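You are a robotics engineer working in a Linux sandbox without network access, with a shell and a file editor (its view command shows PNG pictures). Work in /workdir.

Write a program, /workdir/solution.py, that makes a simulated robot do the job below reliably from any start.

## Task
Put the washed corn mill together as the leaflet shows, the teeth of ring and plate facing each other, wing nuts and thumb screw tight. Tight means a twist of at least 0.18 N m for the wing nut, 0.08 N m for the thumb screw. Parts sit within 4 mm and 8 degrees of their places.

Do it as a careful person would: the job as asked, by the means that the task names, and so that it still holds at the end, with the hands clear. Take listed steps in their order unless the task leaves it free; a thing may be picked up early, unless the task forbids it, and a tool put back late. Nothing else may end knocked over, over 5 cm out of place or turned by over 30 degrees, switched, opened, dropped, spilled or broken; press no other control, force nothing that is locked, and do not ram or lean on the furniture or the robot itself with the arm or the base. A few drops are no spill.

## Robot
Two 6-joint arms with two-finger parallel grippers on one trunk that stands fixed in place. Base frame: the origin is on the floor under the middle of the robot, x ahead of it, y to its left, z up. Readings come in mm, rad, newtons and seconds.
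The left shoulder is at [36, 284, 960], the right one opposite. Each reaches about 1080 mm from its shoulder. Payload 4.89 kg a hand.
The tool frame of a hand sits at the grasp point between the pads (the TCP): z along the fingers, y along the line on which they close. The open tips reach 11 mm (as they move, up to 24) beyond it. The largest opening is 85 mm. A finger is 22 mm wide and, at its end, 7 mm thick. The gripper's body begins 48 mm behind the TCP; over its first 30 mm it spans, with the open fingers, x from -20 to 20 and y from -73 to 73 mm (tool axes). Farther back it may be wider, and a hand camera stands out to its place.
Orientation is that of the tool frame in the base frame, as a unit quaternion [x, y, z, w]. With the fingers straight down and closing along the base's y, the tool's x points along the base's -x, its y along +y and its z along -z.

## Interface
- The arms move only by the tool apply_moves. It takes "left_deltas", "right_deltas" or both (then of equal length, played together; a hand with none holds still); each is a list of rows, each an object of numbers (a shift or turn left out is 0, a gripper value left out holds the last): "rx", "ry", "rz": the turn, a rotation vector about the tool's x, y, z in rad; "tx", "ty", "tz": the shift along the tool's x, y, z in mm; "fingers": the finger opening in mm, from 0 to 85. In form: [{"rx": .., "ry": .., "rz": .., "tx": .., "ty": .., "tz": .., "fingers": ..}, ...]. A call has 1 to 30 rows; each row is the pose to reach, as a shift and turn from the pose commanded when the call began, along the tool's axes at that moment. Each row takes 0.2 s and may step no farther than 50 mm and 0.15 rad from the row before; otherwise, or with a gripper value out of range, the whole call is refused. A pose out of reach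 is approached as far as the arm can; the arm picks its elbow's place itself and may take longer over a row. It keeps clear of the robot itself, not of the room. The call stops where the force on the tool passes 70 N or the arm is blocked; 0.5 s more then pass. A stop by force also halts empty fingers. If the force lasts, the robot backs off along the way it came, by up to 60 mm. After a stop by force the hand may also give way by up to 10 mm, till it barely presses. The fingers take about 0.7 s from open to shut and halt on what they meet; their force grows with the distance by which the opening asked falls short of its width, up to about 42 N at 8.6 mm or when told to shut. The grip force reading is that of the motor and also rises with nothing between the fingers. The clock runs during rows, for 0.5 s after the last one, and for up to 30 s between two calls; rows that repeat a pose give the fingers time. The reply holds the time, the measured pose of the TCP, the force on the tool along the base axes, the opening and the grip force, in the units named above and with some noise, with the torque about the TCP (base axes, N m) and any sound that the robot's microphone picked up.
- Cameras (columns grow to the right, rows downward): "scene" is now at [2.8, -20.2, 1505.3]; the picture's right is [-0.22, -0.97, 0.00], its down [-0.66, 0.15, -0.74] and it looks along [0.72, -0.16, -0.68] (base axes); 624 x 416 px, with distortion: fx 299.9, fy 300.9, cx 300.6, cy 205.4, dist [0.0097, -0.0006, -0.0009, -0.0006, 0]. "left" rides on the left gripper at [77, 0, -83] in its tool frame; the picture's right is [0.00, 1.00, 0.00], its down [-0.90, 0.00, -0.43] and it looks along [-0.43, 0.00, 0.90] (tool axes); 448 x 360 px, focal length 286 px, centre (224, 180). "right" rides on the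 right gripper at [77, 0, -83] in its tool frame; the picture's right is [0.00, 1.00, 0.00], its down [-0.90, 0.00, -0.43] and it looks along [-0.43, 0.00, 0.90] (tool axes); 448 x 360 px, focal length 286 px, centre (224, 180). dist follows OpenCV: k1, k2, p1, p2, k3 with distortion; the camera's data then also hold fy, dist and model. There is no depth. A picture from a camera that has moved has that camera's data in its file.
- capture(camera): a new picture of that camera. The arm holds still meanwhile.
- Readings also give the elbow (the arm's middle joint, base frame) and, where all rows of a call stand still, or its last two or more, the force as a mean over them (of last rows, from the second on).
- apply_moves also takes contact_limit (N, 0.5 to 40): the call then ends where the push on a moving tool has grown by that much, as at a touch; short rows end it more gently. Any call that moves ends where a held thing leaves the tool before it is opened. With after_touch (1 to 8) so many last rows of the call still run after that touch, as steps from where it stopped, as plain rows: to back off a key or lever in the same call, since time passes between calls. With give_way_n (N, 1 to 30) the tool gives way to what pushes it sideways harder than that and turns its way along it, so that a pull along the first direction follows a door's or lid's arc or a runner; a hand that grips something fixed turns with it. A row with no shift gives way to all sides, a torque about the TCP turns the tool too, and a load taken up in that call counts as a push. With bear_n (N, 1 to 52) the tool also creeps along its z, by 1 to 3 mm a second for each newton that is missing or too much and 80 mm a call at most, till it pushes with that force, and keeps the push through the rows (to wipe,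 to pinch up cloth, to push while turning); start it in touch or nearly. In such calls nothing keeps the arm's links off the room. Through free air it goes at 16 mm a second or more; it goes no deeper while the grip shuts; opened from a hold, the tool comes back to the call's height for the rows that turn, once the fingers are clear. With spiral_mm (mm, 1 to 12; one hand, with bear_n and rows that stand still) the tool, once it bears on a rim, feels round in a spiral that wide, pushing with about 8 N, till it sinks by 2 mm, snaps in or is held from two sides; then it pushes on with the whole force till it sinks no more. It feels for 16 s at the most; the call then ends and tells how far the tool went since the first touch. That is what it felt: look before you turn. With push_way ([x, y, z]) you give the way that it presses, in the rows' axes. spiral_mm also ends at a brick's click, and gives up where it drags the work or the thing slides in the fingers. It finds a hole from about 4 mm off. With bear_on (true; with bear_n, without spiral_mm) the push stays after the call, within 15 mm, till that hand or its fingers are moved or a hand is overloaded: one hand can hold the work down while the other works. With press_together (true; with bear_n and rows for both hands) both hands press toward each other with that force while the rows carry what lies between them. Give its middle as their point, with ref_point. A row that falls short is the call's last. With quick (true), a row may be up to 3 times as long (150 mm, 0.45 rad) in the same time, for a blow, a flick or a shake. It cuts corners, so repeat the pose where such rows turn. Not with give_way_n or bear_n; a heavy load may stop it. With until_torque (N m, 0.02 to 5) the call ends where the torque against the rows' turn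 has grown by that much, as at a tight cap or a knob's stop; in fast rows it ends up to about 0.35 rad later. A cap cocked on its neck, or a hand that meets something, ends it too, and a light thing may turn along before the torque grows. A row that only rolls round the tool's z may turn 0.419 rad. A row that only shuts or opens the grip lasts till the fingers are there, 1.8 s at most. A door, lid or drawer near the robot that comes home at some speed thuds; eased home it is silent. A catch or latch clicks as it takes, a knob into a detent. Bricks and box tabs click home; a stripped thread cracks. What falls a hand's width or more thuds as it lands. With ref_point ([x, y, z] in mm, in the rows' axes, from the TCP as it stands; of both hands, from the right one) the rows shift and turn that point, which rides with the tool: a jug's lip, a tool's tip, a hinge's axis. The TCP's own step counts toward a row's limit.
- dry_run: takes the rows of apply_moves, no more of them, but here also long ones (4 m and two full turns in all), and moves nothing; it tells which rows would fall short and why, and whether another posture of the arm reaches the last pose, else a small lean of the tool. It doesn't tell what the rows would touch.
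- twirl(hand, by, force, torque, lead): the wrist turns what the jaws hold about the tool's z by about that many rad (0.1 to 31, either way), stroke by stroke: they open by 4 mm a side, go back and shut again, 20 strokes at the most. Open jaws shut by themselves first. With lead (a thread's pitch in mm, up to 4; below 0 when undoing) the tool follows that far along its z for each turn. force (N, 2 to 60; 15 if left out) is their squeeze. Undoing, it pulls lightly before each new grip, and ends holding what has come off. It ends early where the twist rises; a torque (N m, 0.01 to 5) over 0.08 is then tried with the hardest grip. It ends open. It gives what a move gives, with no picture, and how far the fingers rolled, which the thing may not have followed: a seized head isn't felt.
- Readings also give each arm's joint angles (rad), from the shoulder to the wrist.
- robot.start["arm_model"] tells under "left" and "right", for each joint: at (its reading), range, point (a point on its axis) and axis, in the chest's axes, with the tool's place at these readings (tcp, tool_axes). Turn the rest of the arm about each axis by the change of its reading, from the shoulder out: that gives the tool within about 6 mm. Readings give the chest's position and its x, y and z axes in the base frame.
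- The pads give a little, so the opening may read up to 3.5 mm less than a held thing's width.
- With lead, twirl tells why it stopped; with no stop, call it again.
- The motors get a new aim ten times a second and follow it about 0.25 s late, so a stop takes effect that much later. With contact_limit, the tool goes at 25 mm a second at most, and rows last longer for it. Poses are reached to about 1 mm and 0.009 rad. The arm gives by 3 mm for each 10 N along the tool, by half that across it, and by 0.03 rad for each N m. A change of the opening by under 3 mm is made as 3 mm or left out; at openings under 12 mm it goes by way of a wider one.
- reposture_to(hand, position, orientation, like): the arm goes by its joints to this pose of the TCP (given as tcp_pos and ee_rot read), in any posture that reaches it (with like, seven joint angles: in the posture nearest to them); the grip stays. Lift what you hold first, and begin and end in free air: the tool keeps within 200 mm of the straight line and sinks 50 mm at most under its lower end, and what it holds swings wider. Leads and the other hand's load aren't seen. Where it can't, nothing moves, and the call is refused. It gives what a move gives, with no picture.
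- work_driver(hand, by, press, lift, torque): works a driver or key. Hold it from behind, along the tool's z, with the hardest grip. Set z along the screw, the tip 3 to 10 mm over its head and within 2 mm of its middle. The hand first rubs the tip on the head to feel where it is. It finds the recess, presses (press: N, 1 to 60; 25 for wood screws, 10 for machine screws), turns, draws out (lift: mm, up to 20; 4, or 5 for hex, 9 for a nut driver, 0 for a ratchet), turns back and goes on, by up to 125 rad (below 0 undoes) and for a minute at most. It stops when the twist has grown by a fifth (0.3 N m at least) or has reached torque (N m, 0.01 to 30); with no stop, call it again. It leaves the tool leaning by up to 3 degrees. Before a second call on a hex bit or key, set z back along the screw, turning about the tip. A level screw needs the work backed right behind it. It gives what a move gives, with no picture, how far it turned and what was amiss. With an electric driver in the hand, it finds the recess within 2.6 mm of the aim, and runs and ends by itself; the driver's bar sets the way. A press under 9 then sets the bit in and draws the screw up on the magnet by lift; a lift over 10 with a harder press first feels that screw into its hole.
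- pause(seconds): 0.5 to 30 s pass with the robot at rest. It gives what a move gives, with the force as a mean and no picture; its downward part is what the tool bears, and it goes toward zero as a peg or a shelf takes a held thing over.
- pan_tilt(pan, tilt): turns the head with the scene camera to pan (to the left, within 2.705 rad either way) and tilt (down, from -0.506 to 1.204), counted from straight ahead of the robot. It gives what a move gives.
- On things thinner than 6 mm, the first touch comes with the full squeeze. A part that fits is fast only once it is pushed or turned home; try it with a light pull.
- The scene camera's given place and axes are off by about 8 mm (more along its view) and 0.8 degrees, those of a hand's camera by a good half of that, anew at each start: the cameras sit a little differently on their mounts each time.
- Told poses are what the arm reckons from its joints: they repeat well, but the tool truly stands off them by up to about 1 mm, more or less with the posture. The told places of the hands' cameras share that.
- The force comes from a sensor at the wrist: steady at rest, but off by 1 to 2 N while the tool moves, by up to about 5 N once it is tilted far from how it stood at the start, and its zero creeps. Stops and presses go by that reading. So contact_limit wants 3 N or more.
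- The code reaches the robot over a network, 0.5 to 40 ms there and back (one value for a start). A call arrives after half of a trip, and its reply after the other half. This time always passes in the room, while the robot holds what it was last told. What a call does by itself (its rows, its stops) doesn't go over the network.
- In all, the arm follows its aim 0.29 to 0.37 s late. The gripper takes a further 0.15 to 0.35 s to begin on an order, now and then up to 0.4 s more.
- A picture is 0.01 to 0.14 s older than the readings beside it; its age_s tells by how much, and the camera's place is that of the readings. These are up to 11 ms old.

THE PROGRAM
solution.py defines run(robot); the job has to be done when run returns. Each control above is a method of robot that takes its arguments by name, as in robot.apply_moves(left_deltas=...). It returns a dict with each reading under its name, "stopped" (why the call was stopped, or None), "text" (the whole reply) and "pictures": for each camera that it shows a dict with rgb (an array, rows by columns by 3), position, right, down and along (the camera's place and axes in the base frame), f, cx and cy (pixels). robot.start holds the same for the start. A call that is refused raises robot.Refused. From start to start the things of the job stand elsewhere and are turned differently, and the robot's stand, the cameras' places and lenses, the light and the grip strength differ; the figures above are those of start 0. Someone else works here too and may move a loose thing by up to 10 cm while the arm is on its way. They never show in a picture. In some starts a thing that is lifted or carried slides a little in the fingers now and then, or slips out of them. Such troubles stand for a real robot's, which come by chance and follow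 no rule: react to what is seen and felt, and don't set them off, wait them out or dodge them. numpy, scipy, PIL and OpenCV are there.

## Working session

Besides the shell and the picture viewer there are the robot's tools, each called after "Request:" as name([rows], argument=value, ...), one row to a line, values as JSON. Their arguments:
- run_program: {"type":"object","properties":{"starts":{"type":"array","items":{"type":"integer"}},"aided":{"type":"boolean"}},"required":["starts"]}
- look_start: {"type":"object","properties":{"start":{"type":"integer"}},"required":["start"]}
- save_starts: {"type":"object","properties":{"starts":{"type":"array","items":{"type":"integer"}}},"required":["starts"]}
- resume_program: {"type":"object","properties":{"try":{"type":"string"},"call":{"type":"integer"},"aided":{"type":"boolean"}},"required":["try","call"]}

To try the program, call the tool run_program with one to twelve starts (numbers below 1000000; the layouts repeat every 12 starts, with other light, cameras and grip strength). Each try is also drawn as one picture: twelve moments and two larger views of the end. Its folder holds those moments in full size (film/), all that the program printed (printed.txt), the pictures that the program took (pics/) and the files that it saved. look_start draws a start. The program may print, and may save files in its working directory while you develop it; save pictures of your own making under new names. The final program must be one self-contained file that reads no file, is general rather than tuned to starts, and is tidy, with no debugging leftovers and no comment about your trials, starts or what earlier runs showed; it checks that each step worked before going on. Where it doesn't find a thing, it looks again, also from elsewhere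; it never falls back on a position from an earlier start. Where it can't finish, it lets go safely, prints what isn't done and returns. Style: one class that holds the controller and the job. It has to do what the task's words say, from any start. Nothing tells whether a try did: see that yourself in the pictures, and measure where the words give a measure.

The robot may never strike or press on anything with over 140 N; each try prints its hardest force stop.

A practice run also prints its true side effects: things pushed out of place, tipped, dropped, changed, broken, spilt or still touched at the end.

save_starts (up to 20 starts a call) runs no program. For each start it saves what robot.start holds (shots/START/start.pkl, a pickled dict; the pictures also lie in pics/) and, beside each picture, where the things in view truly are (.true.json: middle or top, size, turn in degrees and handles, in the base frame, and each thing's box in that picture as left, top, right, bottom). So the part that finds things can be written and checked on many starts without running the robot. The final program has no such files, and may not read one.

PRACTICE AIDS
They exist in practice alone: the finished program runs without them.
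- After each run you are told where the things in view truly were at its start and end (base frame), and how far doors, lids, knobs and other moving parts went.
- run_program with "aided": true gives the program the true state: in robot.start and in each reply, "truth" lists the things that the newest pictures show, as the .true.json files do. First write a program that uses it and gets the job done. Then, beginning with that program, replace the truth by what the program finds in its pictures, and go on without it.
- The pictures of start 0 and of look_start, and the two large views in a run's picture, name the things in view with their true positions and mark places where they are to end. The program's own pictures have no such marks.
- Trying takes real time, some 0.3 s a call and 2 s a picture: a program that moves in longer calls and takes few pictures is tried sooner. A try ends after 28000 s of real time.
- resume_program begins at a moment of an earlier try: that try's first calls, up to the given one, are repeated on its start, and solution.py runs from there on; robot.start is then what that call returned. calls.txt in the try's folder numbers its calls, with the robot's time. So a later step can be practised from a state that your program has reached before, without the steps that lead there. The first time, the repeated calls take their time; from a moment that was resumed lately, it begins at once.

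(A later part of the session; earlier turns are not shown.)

```bash
cd /workdir; cat src/g_planning.py
```

```text
    # ------------------------------------------------------------------------------- planning

    def seat_of(self, part):
        """A part's seat and the direction out of it."""
        base = self.bench if part.on is None else part.on.pose
        return base @ part.seat, base[:3, :3] @ part.out

    def is_near_seat(self, part):
        if part.pose is None or part.on is not None and not part.on.fitted:
            return False
        seat, out = self.seat_of(part)
        off = (part.pose - seat)[:3, 3]
        aside = norm(off - (off @ out) * out)
        return (aside < max(17, 0.3 * part.kind.shape.radius) and -10 < off @ out < part.clear - 5
                and norm(turn_of(part.pose @ inverse(nearest_alike(part, seat, part.pose)))) < 40 * DEG)

    def source_site(self, part):
        """The site where a part is now."""
        if not self.is_near_seat(part):
            return self.lying_site(part.kind, part.pose)
        seat, out = self.seat_of(part)
        left_to_go = part.clear - (part.pose - seat)[:3, 3] @ out
        if part.kind.name == "auger":
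            out = part.pose[:3, 2]
        return site_for(part.kind, alike(part.kind, part.pose), left_to_go * out)

    def seat_site(self, part):
        seat, out = self.seat_of(part)
        site = site_for(part.kind, alike(part.kind, seat, part.thread is not None), part.clear * out,
                        (52 if part.thread else 100) * DEG)
        site.gaps[part.kind.rough[site.grasp_of]] = 0
        return site

    def lying_site(self, kind, where):
        """The site where a part lies. Where it lies low, the finger tips should be down as well."""
        floor = apply(where, kind.shape.corners)[:, 2].min()
        out = (18 if floor < TABLE_TOP + 30 else 26) * Z - 1.5 * self.bench[:3, 0]
        if kind.name == "crank" and difference(kind, where, self.bench @ STANDS_HOLD["crank"]) < 30:
            out = -38 * self.bench[:3, 1]
        if not lies_low(kind, where):
            return site_for(kind, alike(kind, where), out, floor=self.bench[2, 3])
        poses = [there for axes in ([0], [0, 2]) for there in alike(kind, self.levelled(kind, where, axes))]
        site = site_for(kind, poses, out, floor=self.bench[2, 3])
        site.costs[:, self.bench[2, 3] + site.gaps > floor + 4] += 1.5
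        site.gaps[(2 * site.pose_of >= len(poses)) != kind.rough[site.grasp_of]] = 0
        return site

    def levelled(self, kind, where, axes):
        """A nut or screw that lies askew is taken as if some of its axes were level, and it lay a
        little off the table."""
        for axis in axes:
            where = turn(swing(where[:3, axis], where[:3, axis] * (1, 1, 0)), apply(where, 6 * Z)) @ where
        return shift(1.5 * Z) @ set_on_floor(kind, where, self.bench)

    def posture_at(self, hand, side, tool):
        joints = joints_for(hand, tool, side)
        clear = joints is not None and self.arm_is_clear(hand, *arm_chain(hand, joints), margin=4)
        return joints if clear else None

    def ways_out(self, hand, side, tool, opening, least, load=None, left=None, leads=(), widening=0.0):
        """Pairs of tool poses that lead from a pose into free air, with a load or away from a part
        that is left there (both as points in the tool frame). Leads are further shifts to begin
        with. The hand keeps the least distance, and more by the widening's share of its way."""
        boxes = hand_boxes(opening, opening)

        def posture(offset):
            there = shift(offset) @ tool
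            joints = self.posture_at(hand, side, there)
            more = widening * min(norm(offset), 80)
            if joints is None or self.hand_clearance(there, boxes, least + more) < least + more:
                return None
            room = min(1 + 0.15 * norm(offset), 4) + more / 2
            if load is not None and self.points_clearance(apply(there, load), room) < room:
                return None
            if left is not None and gap_to(boxes, left - offset @ tool[:3, :3]) < 1.5:
                return None
            return joints

        homeward = unit((apply(MIRROR[hand], ARM_BASE) - tool[:3, 3]) * (1, 1, 0))
        back, start = -tool[:3, 2], joints_for(hand, tool, side)
        level = unit(back * (1, 1, 0) + 0.01 * homeward)
        up = Z + 0.2 * homeward * (start is None or start[2] < 0.7)
        sideways = [way * np.cross(Z, homeward) + 10 * homeward + 8 * Z for way in (110, -110)]
        for first in [0 * Z, 30 * back, *leads, 80 * back, 60 * unit(homeward + Z),
                      60 * level + 8 * Z, 130 * level + 16 * Z, 170 * level + 20 * Z, *sideways]:
            count = int(norm(first) / 8)
            if any(posture(first * (n + 1) / count) is None for n in range(count)):
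                continue
            for rise in np.r_[0:40:8, 40:260:16]:
                joints = posture(first + rise * up)
                if joints is None:
                    break
                if self.may_travel(hand, joints, opening, load, TRAVEL_MARGIN + 5) and (
                        left is None
                        or gap_to(boxes, left - (first + rise * up) @ tool[:3, :3]) > TRAVEL_MARGIN + 5):
                    yield [shift(first) @ tool, shift(first + rise * up) @ tool]
                    break

    def any_way_out(self, *where, **what):
        return next(self.ways_out(*where, **what), None)

    def best_way_out(self, hand, side, tool, opening, least, load=None, left=None, leads=()):
        """The way out that leaves the most room and, with a load, has the least risk; or None."""
        def risk(way):
            risks = self.risk(polyline([tool] + way, 8), load)
            return risks.sum() + 5 * risks[-1]

        if load is not None:
            leads = [*leads] + [length * self.bench[:3, :3] @ direction(azimuth * DEG, 72 * DEG)
                                for azimuth in (0, 90, 135, 180, 225, 270) for length in (45, 85)]
        for widening in (0.09, 0.04, 0.0):
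            ways = self.ways_out(hand, side, tool, opening, least, load, left, leads, widening)
            way = next(ways, None) if load is None else min(ways, key=risk, default=None)
            if way is not None:
                return way
        return None

    def measure_gap(self, site, entry):
        """Finds the room round the hand at an entry. What is nearest also bounds similar entries."""
        grasp = site.kind.grasps[site.grasp_of[entry]]
        boxes = hand_boxes(grasp.grip.width, grasp.grip.width + ROOM_TO_OPEN)
        gap, culprit = self.nearest_to_hand(site.poses[site.pose_of[entry]] @ grasp.tool, boxes, AMPLE_GAP)
        if culprit is not None and gap < site.gaps[entry] - 0.3:
            others = similar_entries(site, entry, [-HAND_LENGTH * Z], 170)
            others = others[(site.gaps[others] >= LEAST_GAP)
                            & (site.kind.widths[site.grasp_of[others]] == grasp.grip.width)]
            local = np.einsum("ij,ijk->ik", culprit - site.tools[others, :, 3], site.tools[others, :, :3])
            site.gaps[others] = np.minimum(site.gaps[others], box_distance(local[:, None], *boxes).min(axis=1))
        site.gaps[entry] = gap
        site.measured.add(entry)

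    def check_visit(self, site, index):
        """Notes a visit in its site if the arm can come and go, or else rules out all like it."""
        hand, entry, side = HANDS[index[0]], index[1], SIDES[index[2]]
        grasp, where = site.kind.grasps[site.grasp_of[entry]], site.poses[site.pose_of[entry]]
        tool, boxes = where @ grasp.tool, hand_boxes(grasp.grip.width, grasp.grip.width)
        visit = SimpleNamespace(hand=hand, side=side, grasp=grasp, tool=tool, pose=where, out=site.out,
                                least=min(float(site.gaps[entry]), 3.0) - 0.3,
                                points=apply(grasp.held, site.kind.coarse))
        visit.clearance = site.gaps[entry]  #DBG
        freeing = [tool] + line(tool, shift(site.out) @ tool, 10)
        if any(self.posture_at(hand, side, there) is None for there in freeing):
            site.costs[index[0], similar_entries(site, entry, [-HAND_LENGTH * Z], 12), index[2]] = np.inf
        elif (any(self.hand_clearance(there, boxes, visit.least) < visit.least for there in freeing)
              or not self.find_ways(visit, self.any_way_out)):
            site.costs[index[0], similar_entries(site, entry, [-120 * Z, 60 * Y], 12), index[2]] = np.inf
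        else:
            site.visits[index] = visit

    def find_ways(self, visit, way_out):
        """Notes in a visit its ways into free air, with and without the part. Tells if it has both."""
        freed, width = shift(visit.out) @ visit.tool, visit.grasp.grip.width
        way_out = partial(way_out, visit.hand, visit.side, least=visit.least)
        loaded = way_out(freed, width, load=visit.points, leads=[25 * unit(visit.out)])
        visit.loaded = loaded and [freed] + loaded
        visit.empty = loaded and way_out(visit.tool, width + ROOM_TO_OPEN, left=visit.points)
        return bool(visit.empty)

    def grasp_costs(self, kind, hands):
        return kind.costs + np.float32([[0 if hand in hands else np.inf] for hand in HANDS])

    def plan_carry(self, source, target, hands=None, limit=np.inf):
        """The cheapest pair of visits, with one hand and one grasp, to two sites."""
        kind, checks = source.kind, 0
        for step in itertools.count():
            if step % 100 == 0:
                total = self.grasp_costs(kind, hands or self.hands) + least_costs(source) + least_costs(target)
            hand, grasp = divmod(int(total.argmin()), len(kind.grasps))
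            if not total[hand, grasp] < limit or checks > 3000:
                return None
            if not is_sound(kind, kind.grasps[grasp]):
                total[:, grasp] = kind.costs[grasp] = np.inf
                continue
            (put_cost, put), (take_cost, take) = (best_entry(site, hand, grasp) for site in (target, source))
            bound, total[hand, grasp] = total[hand, grasp], kind.costs[grasp] + put_cost + take_cost
            if total[hand, grasp] > bound + 0.1:
                continue
            waiting = [(site, index) for site, index in ((target, put), (source, take)) if index not in site.visits]
            if not waiting:
                return SimpleNamespace(take=source.visits[take], put=target.visits[put], cost=total[hand, grasp])
            site, index = min(waiting, key=lambda item: item[1][1] in item[0].measured)
            if index[1] in site.measured:
                self.check_visit(site, index)
                checks += 1
            else:
                self.measure_gap(site, index[1])

    def free_spots(self, count=3):
        """Places on the bare table that the hands reach well and that lie far from everything."""
        spots = grid_of(np.arange(-150, 11, 10), np.arange(-440, 311, 10), [0]).reshape(-1, 3)
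        spots = apply(self.bench, spots)
        points = np.vstack([self.cloud.data] + [self.sweep_of(part) for part in self.parts
                                                if part.kind.name == "crank"])
        near, near_tall = (cKDTree(points[points[:, 2] > self.bench[2, 3] + height, :2]).query(spots[:, :2])[0]
                           for height in (0, 25))
        far = np.max([norm(spots - apply(MIRROR[hand], ARM_BASE)) for hand in self.hands], axis=0)
        worth = np.where(near > 30, np.minimum(near, 70) + np.minimum(near_tall, 130) - 0.25 * far, -np.inf)
        chosen = []
        while len(chosen) < count and np.isfinite(worth.max()):
            chosen.append(spots[worth.argmax()])
            worth[norm(spots - chosen[-1]) < 120] = -np.inf
        return chosen

    def sweep_of(self, part):
        """Points that a part passes on its way into its seat."""
        seat, out = self.seat_of(part)
        return np.vstack([apply(seat, part.kind.coarse) + gap * out for gap in np.linspace(0, part.clear, 4)])

    def spare_site(self, kind, up, yaw, spot, lift=0.0):
        """The site where a part lies at a spot of the table, or None if it has no room there."""
        where = resting(kind, up, yaw + turn_of(self.bench)[2], spot, self.bench)
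        if self.cloud.query(apply(where, kind.coarse), distance_upper_bound=9)[0].min() < 8:
            return None
        return self.lying_site(kind, shift(lift * Z) @ where)

    def stopovers(self, kind, odd_ups):
        """The ways to lay a part on a free spot of the table: for each the side that is up, a cost,
        whether the part will tip over, a function that makes the site, and the site's least costs."""
        lies = [(up, 0.0, 7.0 * (number >= kind.handy)) for number, up in enumerate(kind.rests)]
        lies += [(up, lift, 10 + lift + 10 * min(tipping(kind, turn(swing(up, Z)), rest) for rest in kind.rests))
                 for up in odd_ups for lift in (2.0, 10.0)]
        for (rank, spot), (up, lift, cost) in itertools.product(enumerate(self.free_spots()), lies):
            for yaw in np.arange(1 if kind.round and abs(up[2]) > 0.99 else 12) * 30 * DEG:
                make = partial(self.spare_site, kind, up, yaw, spot, lift)
                site = make()
                if site is not None:
                    yield SimpleNamespace(up=up, cost=cost + 0.5 * rank, tips=lift > 0, make=make,
                                          least=least_costs(site))

    def plan_chain(self, source, target, stops):
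        """The first carry of the cheapest chain from a source by way of stopovers to a target, and
        whether it ends there. Short of the target, a chain may end at a stopover.

        Nodes 0 and 1 are source and target. The carries' costs are lower bounds until planned."""
        own, count = self.grasp_costs(source.kind, self.hands), len(stops) + 2
        least = np.array([own, own] + [stop.least for stop in stops])
        arriving = CARRY_COST + np.array([np.inf, 0] + [stop.cost for stop in stops])
        ending = np.array([np.inf, 0] + [0 if target is None else unfinished(source, stop.up) for stop in stops])
        costs, sites, plans = np.zeros((count, count)), {0: source, 1: target}, {}
        costs[[False, True] + [stop.tips or target is None for stop in stops]] = np.inf
        changed = range(count)
        for _ in range(150):
            for node in set(changed) & set(sites):
                least[node] = np.inf if sites[node] is None else least_costs(sites[node])
            for node in changed:
                mine = least[node] + self.grasp_costs(source.kind, self.hands)
                usable = np.isfinite(mine)
                bounds = (least[:, usable] + mine[usable]).min(axis=1, initial=np.inf)
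                costs[node], costs[:, node] = np.maximum(costs[node], bounds), np.maximum(costs[:, node], bounds)
            totals, before = dijkstra(costs + arriving, indices=0, return_predecessors=True)
            chain = [int((totals + ending).argmin())]
            if np.isinf((totals + ending).min()):
                break
            while chain[0] != 0:
                chain.insert(0, int(before[chain[0]]))
            waiting = [pair for pair in itertools.pairwise(chain) if pair not in plans]
            if not waiting:
                print("  chain", _, " >> ".join(tellp(plans[pair]) for pair in itertools.pairwise(chain)), chain)  #DBG
                return plans[0, chain[1]], chain[1] == 1
            changed = min(waiting, key=min)
            sites = {node: sites[node] if node in sites else stops[node - 2].make() for node in (0, 1, *changed)}
            limit = costs[changed] + 4
            plan = self.plan_carry(*(sites[node] for node in changed), limit=limit)
            if plan is None:
                costs[changed] = limit + 2
            else:
                plans[changed], costs[changed] = plan, plan.cost
        print("  no chain", _)  #DBG
        firsts = [(plan.cost + arriving[to], plan, to == 1) for (start, to), plan in plans.items() if start == 0]
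        return min(firsts, key=by_score, default=(0, None, False))[1:]

    def plan_move(self, part, aside):
        """The best next carry for a part, and whether it ends at the seat."""
        source, target = self.source_site(part), None if aside else self.seat_site(part)
        if self.plan_carry(source, source) is None:
            return None, False
        direct = target and self.plan_carry(source, target, limit=AWKWARD + 3 * (part.kind.name == "cup"))
        if direct:
            print("  plan", tellp(direct))  #DBG
            return direct, True
        return self.plan_chain(source, target, list(self.stopovers(part.kind, [part.pose[2, :3], *part.kind.brinks])))

    def hindrance(self, part):
        """The neighbour without which a hand could get at a part, if there is one. A crank that
        isn't screwed on yet may have to come off again."""
        middle = apply(part.pose, part.kind.shape.middle)
        gaps = [(norm(apply(loose.pose, loose.kind.coarse) - middle).min(), loose) for loose in self.parts
                if loose is not part and not loose.fitted and loose.pose is not None]
        near = [loose for gap, loose in sorted(gaps, key=by_score) if gap < 130]
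        if part.thread and part.on and part.on.fitted and any(part is loose for loose in self.in_the_way(part.on)):
            near.append(part.on)
        for gone in [[loose] for loose in near] + [near] * (len(near) > 1):
            self.map_obstacles(part, *gone)
            source = self.source_site(part)
            if self.plan_carry(source, source):
                return gone[0]
        return None

    def openness(self, point):
        """How well hands can get at something that lies at a point."""
        local = apply(inverse(self.bench), point)
        floors = np.transpose(FLOORS, (2, 0, 1))[..., :2]
        return (min(self.tall_things.query(point[:2])[0], 70) - 0.8 * max(local[0] + 90, 0)
                + min(np.abs(box_distance(local[:2], *floors)).min(), 35)
                - max(box_distance(local[:2], *SAFE_AREA), 0))

    def slides(self, part):
        """The shifts by which a part could slide over the table, the most useful one first."""
        points, middle = apply(part.pose, part.kind.coarse), apply(part.pose, part.kind.shape.middle)
        points = points[points[:, 2] > points[:, 2].min() + 5]
        room, found = self.points_clearance(points, 3) - 0.5, []
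        for azimuth in np.arange(0, 360, 15) * DEG:
            heading = self.bench[:3, :3] @ direction(azimuth, np.pi / 2)
            run = 0
            while run < 60 and self.points_clearance(points + (run + 5) * heading, 3) > room:
                run += 5
            for length in {run, min(run, 30)} if run >= 15 else ():
                gain = np.mean([self.openness(middle + share * length * heading) for share in (1, 1, 2)])
                found.append((gain - self.openness(middle), length * heading))
        return [slide for gain, slide in sorted(found, key=by_score, reverse=True) if gain > -15]

    def pushers(self, part):
        """Hands, wrist sides and tool poses with shut fingers down where a part lies, the most
        upright first."""
        middle = apply(part.pose, part.kind.shape.middle)
        floor, corners = apply(part.pose, part.kind.shape.corners)[:, 2].min(), corners_of(*SHUT_HAND)
        for lean, hand, swerve, roll, side in itertools.product(
                (1, 15, 30, 40, 48, 56, 62), self.hands, range(-105, 106, 15), range(4), SIDES):
            homeward = apply(MIRROR[hand], ARM_BASE) - middle
            back = direction(np.arctan2(homeward[1], homeward[0]) + swerve * DEG, lean * DEG)
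            tool = frame(-back, np.cross(back, Z), middle + (tip_reach(0) - 6) * back) @ turn(roll * np.pi / 2 * Z)
            tool[2, 3] += floor + 2.5 - apply(tool, corners)[:, 2].min()
            if self.posture_at(hand, side, tool) is not None:
                yield hand, side, tool

    def plan_push(self, part):
        """How shut fingers can push a part that no hand can grip toward the open table."""
        points, pushers = apply(part.pose, part.kind.coarse), list(self.pushers(part))
        points, radius = points[::len(points) // 150], part.kind.shape.radius
        for slide, (hand, side, tool) in itertools.product(self.slides(part), pushers):
            def touches(along):
                return gap_to(SHUT_HAND, apply(inverse(tool), points - along * unit(slide))) < 4

            def is_free(there):
                return self.hand_clearance(there, SHUT_HAND, 1) >= 1 and self.posture_at(hand, side, there) is not None

            alongs = np.arange(-radius - 40, 0, 2)
            start = shift(alongs[bisect.bisect(alongs[1:], False, key=touches)] * unit(slide)) @ tool
            end = shift(slide + 5 * unit(slide)) @ start
            if not touches(0) or not all(map(is_free, [start] + line(end, start, 8) + [end])):
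                continue
            ways = [self.any_way_out(hand, side, there, 0, 0.7, left=apply(inverse(start), points))
                    for there in (start, shift(slide) @ start)]
            if all(ways):
                print("  push", hand, side, slide, tool[:3, 2])  #DBG
                return SimpleNamespace(hand=hand, side=side, way_in=ways[0][::-1] + [start], end=end,
                                       way_out=[shift(slide) @ start] + ways[1])
        raise Setback(f"there is no way to take hold of the {part.kind.name}")
```

```bash
cd /workdir; cat src/h_handling.py src/i_threads.py
```

```text
    # ------------------------------------------------------------------------------- handling

    def check_hold(self):
        """Notices by the fingers' opening that a part has slipped. What is still caught between
        them is let go if it has next to no way to fall."""
        hold = self.hold
        if hold is None:
            return
        if self.state["stopped"]:
            self.state = self.robot.pause(seconds=0.8)
        part, opening = hold.part, self.opening(hold.hand)
        if opening > max(hold.opening - 4, hold.opening / 2):
            return
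        part.pose = self.tool(hold.hand) @ hold.held
        aloft = (part.pose - set_on_floor(part.kind, part.pose, self.bench))[2, 3] > 20
        if opening > 2 and aloft and not self.is_near_seat(part):
            hold.opening, hold.slid = opening, np.inf
            raise Slip(f"the {part.kind.name} has turned in the fingers")
        self.hold, part.fell, part.last_seen = None, True, apply(part.pose, part.kind.shape.middle)
        seat = self.seat_of(part)[0] if part is self.undone()[0] else None
        if seat is not None and norm((part.pose - seat)[:2, 3]) < 70 + part.clear:
            self.doubt_last_part()
            part.pose = part.pose if self.is_near_seat(part) else seat
        else:
            part.pose = None if aloft else part.pose
        self.draw_back(hold)
        raise Slip(f"the {part.kind.name} slipped out of the fingers")

    def doubt_last_part(self):
        self.doubted = [part for part in self.parts if part.fitted][-1:]

    def carry(self, hand, waypoints, step=20.0, contact_limit=14):
        """Moves the tool gently among the things, where it is not meant to touch any."""
        arrived = self.follow(hand, waypoints, step, contact_limit=contact_limit)
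        self.check_hold()
        if not arrived:
            raise Setback("the hand was held up")

    def go_to(self, hand, side, tool):
        self.take_turn(hand)
        arrived = self.travel(hand, joints_for(hand, tool, side))
        self.check_hold()
        if not arrived:
            raise Setback("the arm did not get through")

    def reach_in(self, hand, tool):
        """Takes an empty hand from free air to a pose among the things."""
        way = self.best_way_out(hand, 1, tool, self.opening(hand), 1.0)
        if way is None:
            raise Setback("the hand finds no way in")
        self.go_to(hand, 1, way[-1])
        self.carry(hand, [way[0], tool])

    def get_clear(self, hand):
        """Takes a hand that is among the things out into free air."""
        for _ in range(6):
            tool, opening, load = self.tool(hand), self.opening(hand), self.load(hand)
            if self.may_travel(hand, self.joints(hand), opening, load):
                return
            least = self.hand_clearance(tool, hand_boxes(opening, opening), 3.0) - 0.5
            way = (self.best_way_out(hand, self.side(hand), tool, opening, least, load=load)
                   or self.best_way_out(hand, self.side(hand), tool, opening, least))
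            self.follow(hand, way or [shift(10 * Z) @ tool @ shift(-15 * Z)], step=8, contact_limit=15)

    def touch_down(self, hand):
        """Lets finger tips that are just above the table sink until they brush it."""
        tips = apply(self.tool(hand), corners_of(*hand_boxes(self.opening(hand), self.opening(hand))))
        height = (tips[:, 2] - floor_under(self.bench, tips)).min()
        if not self.follow(hand, [shift(-min(height + 3, 7) * Z) @ self.aim[hand]], step=0.6, contact_limit=3):
            self.follow(hand, [shift(1.5 * Z) @ self.aim[hand]])
        print("  touch down", round(height, 1), self.force(hand))  #DBG

    def take(self, part, visit):
        """Picks a part up, after a last look from just above it."""
        hand, kind, width = visit.hand, part.kind, visit.grasp.grip.width
        self.map_obstacles()
        self.set_fingers(hand, width + ROOM_TO_OPEN)
        self.go_to(hand, visit.side, visit.empty[-1])
        way = polyline([visit.tool] + visit.empty, 15)
        near = [tool for tool in way if apart(tool, visit.tool) < 40]
        self.carry(hand, way[len(near) - 1:][::-1])
        view = self.picture(hand)
        blockers = self.neighbours(part, visit.tool[:3, 3])
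        doubt = (1.2, 1.2, 0.3, 0.003, 0.003, 0.5 / kind.shape.radius)
        seen = fit_pose(kind.shape, part.pose, [view], doubt, (4, 3, 2, 1.2, 0.8), blockers)
        shown = support(kind.shape, seen, [view], blockers)
        correction = seen @ inverse(part.pose)
        self.sort_out([view], part)  #DBG
        print("  pre-grasp", round(shown, 2), round(likeness(kind, seen, [view], blockers), 2), (seen - part.pose)[:3, 3], turn_of(correction) / DEG, err(self, kind, seen))  #DBG
        show(view, [(kind.shape, seen)], blockers)  #DBG
        if shown < SHOWN_ENOUGH or difference(kind, seen, part.pose) > 6:
            raise Setback(f"the {kind.name} is no longer where it was")
        tool = correction @ visit.tool
        if not self.follow(hand, [correction @ there for there in near[-2::-1]] + [tool], 5, contact_limit=8):
            if apart(self.tool(hand), tool) > 2.5:
                raise Setback(f"the fingers did not get round the {kind.name}")
            self.follow(hand, [self.aim[hand] @ shift(-Z)])
        elif lies_low(kind, seen):
            self.touch_down(hand)
        print("  at grasp", six_of(inverse(tool) @ self.tool(hand)), self.force(hand))  #DBG
        self.set_fingers(hand, 0)
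        print("  closed", width, self.opening(hand), self.state[hand + "_gripper_force"], self.force(hand))  #DBG
        least = np.clip(width - 4.5, 1.5, 8 if visit.grasp.grip.rough else OPEN)
        if not least < self.opening(hand) < width + 3.5:
            self.set_fingers(hand, width + ROOM_TO_OPEN)
            raise Setback(f"the fingers did not close well on the {kind.name}")
        self.hold = SimpleNamespace(part=part, hand=hand, held=inverse(self.tool(hand)) @ seen,
                                    grasp=visit.grasp, opening=self.opening(hand), slid=0.0)
        part.fell = part.fitted = False
        self.map_obstacles(part)
        if not self.follow(hand, [correction @ visit.loaded[0]], step=5, contact_limit=20):
            self.check_hold()
            self.let_go(visit)
            raise Setback(f"the {kind.name} does not come free")
        self.carry(hand, visit.loaded[1:], step=12)
        print("  lifted", self.opening(hand), self.force(hand), self.torque(hand))  #DBG

    def look_in_hand(self):
        """Measures how the held part sits between the fingers. Gives the picture and its drift.

        One picture tells little about distance and tilt, so these are left as they are unless the
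        part has plainly slid."""
        hold, shape = self.hold, self.hold.part.kind.shape
        view = self.picture(hold.hand)
        where, middle = view.tool @ hold.held, view.tool[:3, 3]
        drift = self.drift(view, [(shape, where)])
        blockers = [(solid_, drift @ there) for solid_, there in self.neighbours(hold.part, middle, 200)]
        note_known(view, blockers)
        expected = tally(shape, where, [view], blockers)[1]
        if expected < 0.35 * tally(shape, where, [view])[1]:
            print("  in hand hidden")  #DBG
            return view, drift
        sight = frame(middle + 15 * view.tool[:3, 2] - view.pose[:3, 3], view.tool[:3, 1], middle)

        def fitted(start, doubt):
            there = fit_pose(shape, start, [view], doubt, (6, 4, 3, 2, 1.2, 0.8), blockers, sight)
            return support(shape, there, [view], blockers, 0.8 * expected), there

        as_before = support(shape, where, [view], blockers) + 0.03, where
        shown, where = max(as_before, fitted(where, (1.5, 1.0, 0.08, 0.02, 0.004, 0.02)), key=by_score)
        kept = shown  #DBG
        if shown < STILL_THERE:
            best = max((fitted(view.tool @ slid @ hold.held, (2, 1.0, 2, 0.03, 0.05, 0.03))
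                        for slid in SLIDES), key=by_score)
            if best[0] > 1.6 * shown:
                shown, where = best
        held = inverse(view.tool) @ where
        print("  in hand", round(kept, 2), round(shown, 2), (held - hold.held)[:3, 3], turn_of(held @ inverse(hold.held)) / DEG, err(self, hold.part.kind, where))  #DBG
        show(view, [(shape, where)], blockers)  #DBG
        if shown < SHOWN_ENOUGH:
            hold.slid = np.inf
        else:
            hold.slid += norm((held @ inverse(hold.held))[:3] @ (0, 0, 15, 1) - 15 * Z)
            hold.held = held
        return view, drift

    def drift(self, view, blockers):
        """The shift, across the line of sight, between where the mill is reckoned to be and where
        a near picture shows it."""
        fixed = [(MILL, self.bench)] + [(part.kind.shape, part.pose) for part in self.parts if part.fitted]

        def place(x, where):
            return shift(x) @ inverse(view.pose) @ where

        sightings = [(view, shape, partial(place, where=where),
                      blockers + [item for item in fixed if item[1] is not where]) for shape, where in fixed]
        return shift(view.pose[:3, :3] @ fit_edges(sightings, (0.6, 0.6, 0.03), (3, 2, 1.2, 0.8)))

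    def line_up(self):
        """Looks at the held part before its seat. Gives the tool pose that puts it there."""
        (view, drift), hold = self.look_in_hand(), self.hold
        where = view.tool @ hold.held
        tool = nearest_alike(hold.part, drift @ self.seat_of(hold.part)[0], where) @ inverse(hold.held)
        clearance = self.hand_clearance(tool, hand_boxes(hold.opening, hold.opening + ROOM_TO_OPEN), 0)
        print("  drift", drift[:3, 3], "clearance", round(clearance, 1))  #DBG
        if (hold.slid > (4.5 if hold.part.thread else 25) or clearance < -2.5
                or self.posture_at(hold.hand, self.side(hold.hand), tool) is None):
            raise Slip(f"the {hold.part.kind.name} has slid too far in the fingers")
        return tool

    def push_home(self, tool):
        """Pushes the held part into its seat, feeling round for the way where it is held up."""
        hand, part = self.hold.hand, self.hold.part
        seat, out = self.seat_of(part)
        lead = seat[:3, 3] + ((apply(seat, part.kind.shape.corners) - seat[:3, 3]) @ out).min() * out
        home = (part.guided - part.thread.started / 2 if part.thread
                else min(0.72 * part.guided, 4.0) if out[2] > 0.9 else 1.8)
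        across = frame(out, tool[:3, 1] + 0.1 * tool[:3, 0])[:3, :2]
        gap = part.guided + 1
        for number, offset in enumerate(PECKS):
            goal = shift(across @ offset) @ tool
            self.follow(hand, [shift((gap + 3) * out) @ goal], contact_limit=12)
            skew = (self.tool(hand) - goal)[:3, :3] @ apply(inverse(tool), lead)
            goal = shift((skew @ out) * out - skew) @ goal
            self.follow(hand, [shift(depth * out) @ goal for depth in (gap + 2, home - (5 if part.thread else 9))],
                        step=1.0 if part.thread else 2.5, contact_limit=4 if part.thread else min(6 + 3 * number, 12))
            gap = (self.tool(hand) - goal)[:3, 3] @ out
            print("  pushed", offset, "gap", round(gap, 1), "skew", round(norm(skew), 1), (self.tool(hand) - goal)[:3, 3] - gap * out, self.force(hand))  #DBG
            self.check_hold()
            if gap < home:
                return
            self.follow(hand, [shift(3 * out) @ self.aim[hand]])
            if number % 8 == 0:
                tool = self.line_up()
        self.doubt_last_part()
        raise Setback(f"the {part.kind.name} does not go in")

    def put(self, visit):
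        """Carries the held part to its seat, pushes it home and lets go of it."""
        hand, part = visit.hand, self.hold.part
        out = self.seat_of(part)[1]
        self.go_to(hand, visit.side, visit.loaded[-1])
        self.look_in_hand()
        self.carry(hand, visit.loaded[-2::-1])
        try:
            tool = self.line_up()
            if part.clear > part.guided + 15:
                self.carry(hand, [shift(gap * out) @ tool for gap in (part.clear, part.guided + 8)],
                           step=5, contact_limit=8)
                tool = self.line_up()
            self.push_home(tool)
        except Setback:
            if self.hold is not None:
                back = (visit.loaded[0] - self.aim[hand])[:3, 3] @ out
                self.follow(hand, [shift(back * out) @ self.aim[hand]], step=5, contact_limit=25)
            raise
        self.let_go(visit)

    def let_go(self, visit):
        hold, self.hold = self.hold, None
        hold.part.pose, hold.part.last_seen = self.tool(hold.hand) @ hold.held, visit.pose[:3, 3]
        self.draw_back(hold, [self.aim[hold.hand] @ inverse(visit.tool) @ visit.empty[0], *visit.empty])

    def draw_back(self, hold, planned=()):
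        """Opens the fingers and draws them away from what they held."""
        hand, opening = hold.hand, max(hold.opening, hold.grasp.grip.width - 3) + ROOM_TO_OPEN
        self.set_fingers(hand, opening)
        tool = self.aim[hand]
        least = self.hand_clearance(tool, hand_boxes(opening, opening), 3.0) - 0.5
        way = self.best_way_out(hand, self.side(hand), tool, opening, least,
                                left=apply(hold.held, hold.part.kind.coarse))
        self.map_obstacles()
        self.carry(hand, way or list(planned))

    def lay_down(self, visit):
        """Carries the held part to a place on the table and sets it down."""
        hand, kind = visit.hand, self.hold.part.kind
        self.go_to(hand, visit.side, visit.loaded[-1])
        self.carry(hand, visit.loaded[-2::-1])
        self.look_in_hand()
        tool = set_on_floor(kind, visit.tool @ self.hold.held, self.bench) @ inverse(self.hold.held)
        if self.follow(hand, [shift(4 * Z) @ tool], step=5, contact_limit=5):
            self.follow(hand, [shift(-3 * Z) @ tool], step=1, contact_limit=4)
        print("  laid", (self.tool(hand) - tool)[:3, 3], self.force(hand))  #DBG
        self.let_go(visit)

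    def push_aside(self, part):
        self.map_obstacles(part)
        push = self.plan_push(part)
        self.map_obstacles()
        self.set_fingers(push.hand, 0)
        self.go_to(push.hand, push.side, push.way_in[0])
        self.carry(push.hand, push.way_in[1:], contact_limit=8)
        went = self.follow(push.hand, [push.end], step=4, contact_limit=10)
        part.pose = shift((self.tool(push.hand) - push.way_in[-1])[:3, 3]) @ part.pose
        self.carry(push.hand, push.way_out if went else push.way_in[::-1])

    # -------------------------------------------------------------------------------- threads

    def plan_turning(self, part):
        """A hand and a tool pose, as upright as can be, in which the fingers straddle the seated
        nut or screw and the wrist has a whole stroke before it."""
        thread, options = part.thread, []
        centre = self.seat_of(part)[0][:3, 3] + thread.high * Z
        for lean, hand, swerve in itertools.product(np.arange(0, 25, 2), self.hands, (0, 0.4, -0.4, 1, -1)):
            homeward = apply(MIRROR[hand], ARM_BASE) - centre
            back = direction(np.arctan2(homeward[1], homeward[0]) + swerve, lean * DEG)
            tool = frame(-back, Y, centre + (tip_reach(thread.fork) + thread.low - thread.high) * back)
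            joints = joints_for(hand, tool)
            if joints is not None:
                unwound = joints[5] * (1 if hand == "left" else -1) - STROKE / 2
                options.append((lean + 6 * strain(joints), hand, tool @ turn(unwound * Z)))
        boxes = hand_boxes(thread.fork, thread.fork)
        for _, hand, start in sorted(options, key=by_score):
            tools = [shift(height * Z) @ start @ turn(roll * Z) @ shift(-lift * Z)
                     for roll in np.linspace(0, STROKE, 12) for height, lift in ((0, 0), (8, OVER_THE_WINGS))]
            if all(self.posture_at(hand, 1, tool) is not None and self.hand_clearance(tool, boxes, 2) >= 2
                   for tool in tools):
                print("  turning", hand, round(np.arccos(-start[2, 2]) / DEG), joints_for(hand, start))  #DBG
                return hand, start
        raise Setback(f"no hand can turn the {part.kind.name}")

    def twist(self, hand, centre):
        """The torque with which a part on an upright thread resists being tightened."""
        return (self.torque(hand) + np.cross(self.tool(hand)[:3, 3] - centre, self.force(hand)) / 1000)[2]

    def roll(self, hand, angle, step=0.39, **options):
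        """Rolls the tool round its fingers. Gives the angle by which it fell short."""
        goal, count = self.aim[hand] @ turn(angle * Z), int(abs(angle) / step) + 1
        self.send(hand, [goal @ turn(-left * Z) for left in np.linspace(angle, 0, count + 1)[1:]], **options)
        return wrap(turn_of(inverse(self.aim[hand]) @ goal)[2] - angle / 2) + angle / 2

    def turn_firmly(self, part, hand):
        """Grips the wings and turns them bit by bit until they resist well beyond what counts as
        tight. Gives the angle turned."""
        thread, centre, angle = part.thread, part.pose[:3, 3], 0.0
        self.follow(hand, [self.aim[hand] @ shift((thread.low - thread.high) * Z)])
        at_rest = self.twist(hand, centre)
        self.set_fingers(hand, 0)
        while angle < PLAY and self.twist(hand, centre) - at_rest < 1.9 * thread.twist:
            angle += 0.04
            self.send(hand, [self.aim[hand] @ turn(0.04 * Z)] * 3)
            print("   firm", round(angle, 2), round(self.twist(hand, centre) - at_rest, 3), self.torque(hand), self.force(hand), self.opening(hand))  #DBG
        reached = self.twist(hand, centre)
        self.set_fingers(hand, thread.fork)
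        part.tight = reached - self.twist(hand, centre) > 1.5 * thread.twist
        print("   released", reached - self.twist(hand, centre))  #DBG
        return angle

    def tighten(self, part):
        """Runs a nut or screw down between loose fingers, half a turn to the stroke, and turns it
        tight."""
        thread, seat = part.thread, self.seat_of(part)[0]
        self.map_obstacles(part)
        hand, start = self.plan_turning(part)
        start = shift((part.pose - seat)[:3, 3] * (0.5, 0.5, 0)) @ start
        wings = start[:3, :3].T @ part.pose[:3, 0]
        angle, height = np.arctan2(wings[1], wings[0]) % np.pi, part.pose[2, 3] - seat[2, 3]
        over = shift(-OVER_THE_WINGS * Z)
        self.map_obstacles()
        self.set_fingers(hand, thread.fork)
        self.reach_in(hand, shift(height * Z) @ start @ turn(angle * Z) @ over)
        for _ in range(26):
            tool = shift(height * Z) @ start @ turn(angle * Z)
            self.carry(hand, [tool], step=5, contact_limit=8)
            short = self.roll(hand, STROKE - angle, 0.36 if height > 2 else 0.15, until_torque=0.7 * thread.twist)
            print("   stroke", round(height, 1), round(angle / DEG), round(short / DEG), self.force(hand), self.torque(hand), self.opening(hand))  #DBG
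            turned = np.pi - angle - short
            if self.state["stopped"]:
                turned = max(turned, 0.0)
                self.roll(hand, angle + turned - (STROKE - short))
                turned += self.turn_firmly(part, hand)
                short = STROKE - angle - turned
            angle = (angle + turned + 0.05) % np.pi - 0.05
            height = 0.0 if part.tight else max(height - thread.pitch * turned / (2 * np.pi), 0.0)
            part.pose = frame(Z, (start @ turn(angle * Z))[:3, 1], (*part.pose[:2, 3], seat[2, 3] + height))
            self.follow(hand, [self.aim[hand] @ over])
            if part.tight:
                break
            self.roll(hand, angle - (STROKE - short))
        self.get_clear(hand)
        if not part.tight:
            raise Setback(f"the {part.kind.name} does not get tight")
```

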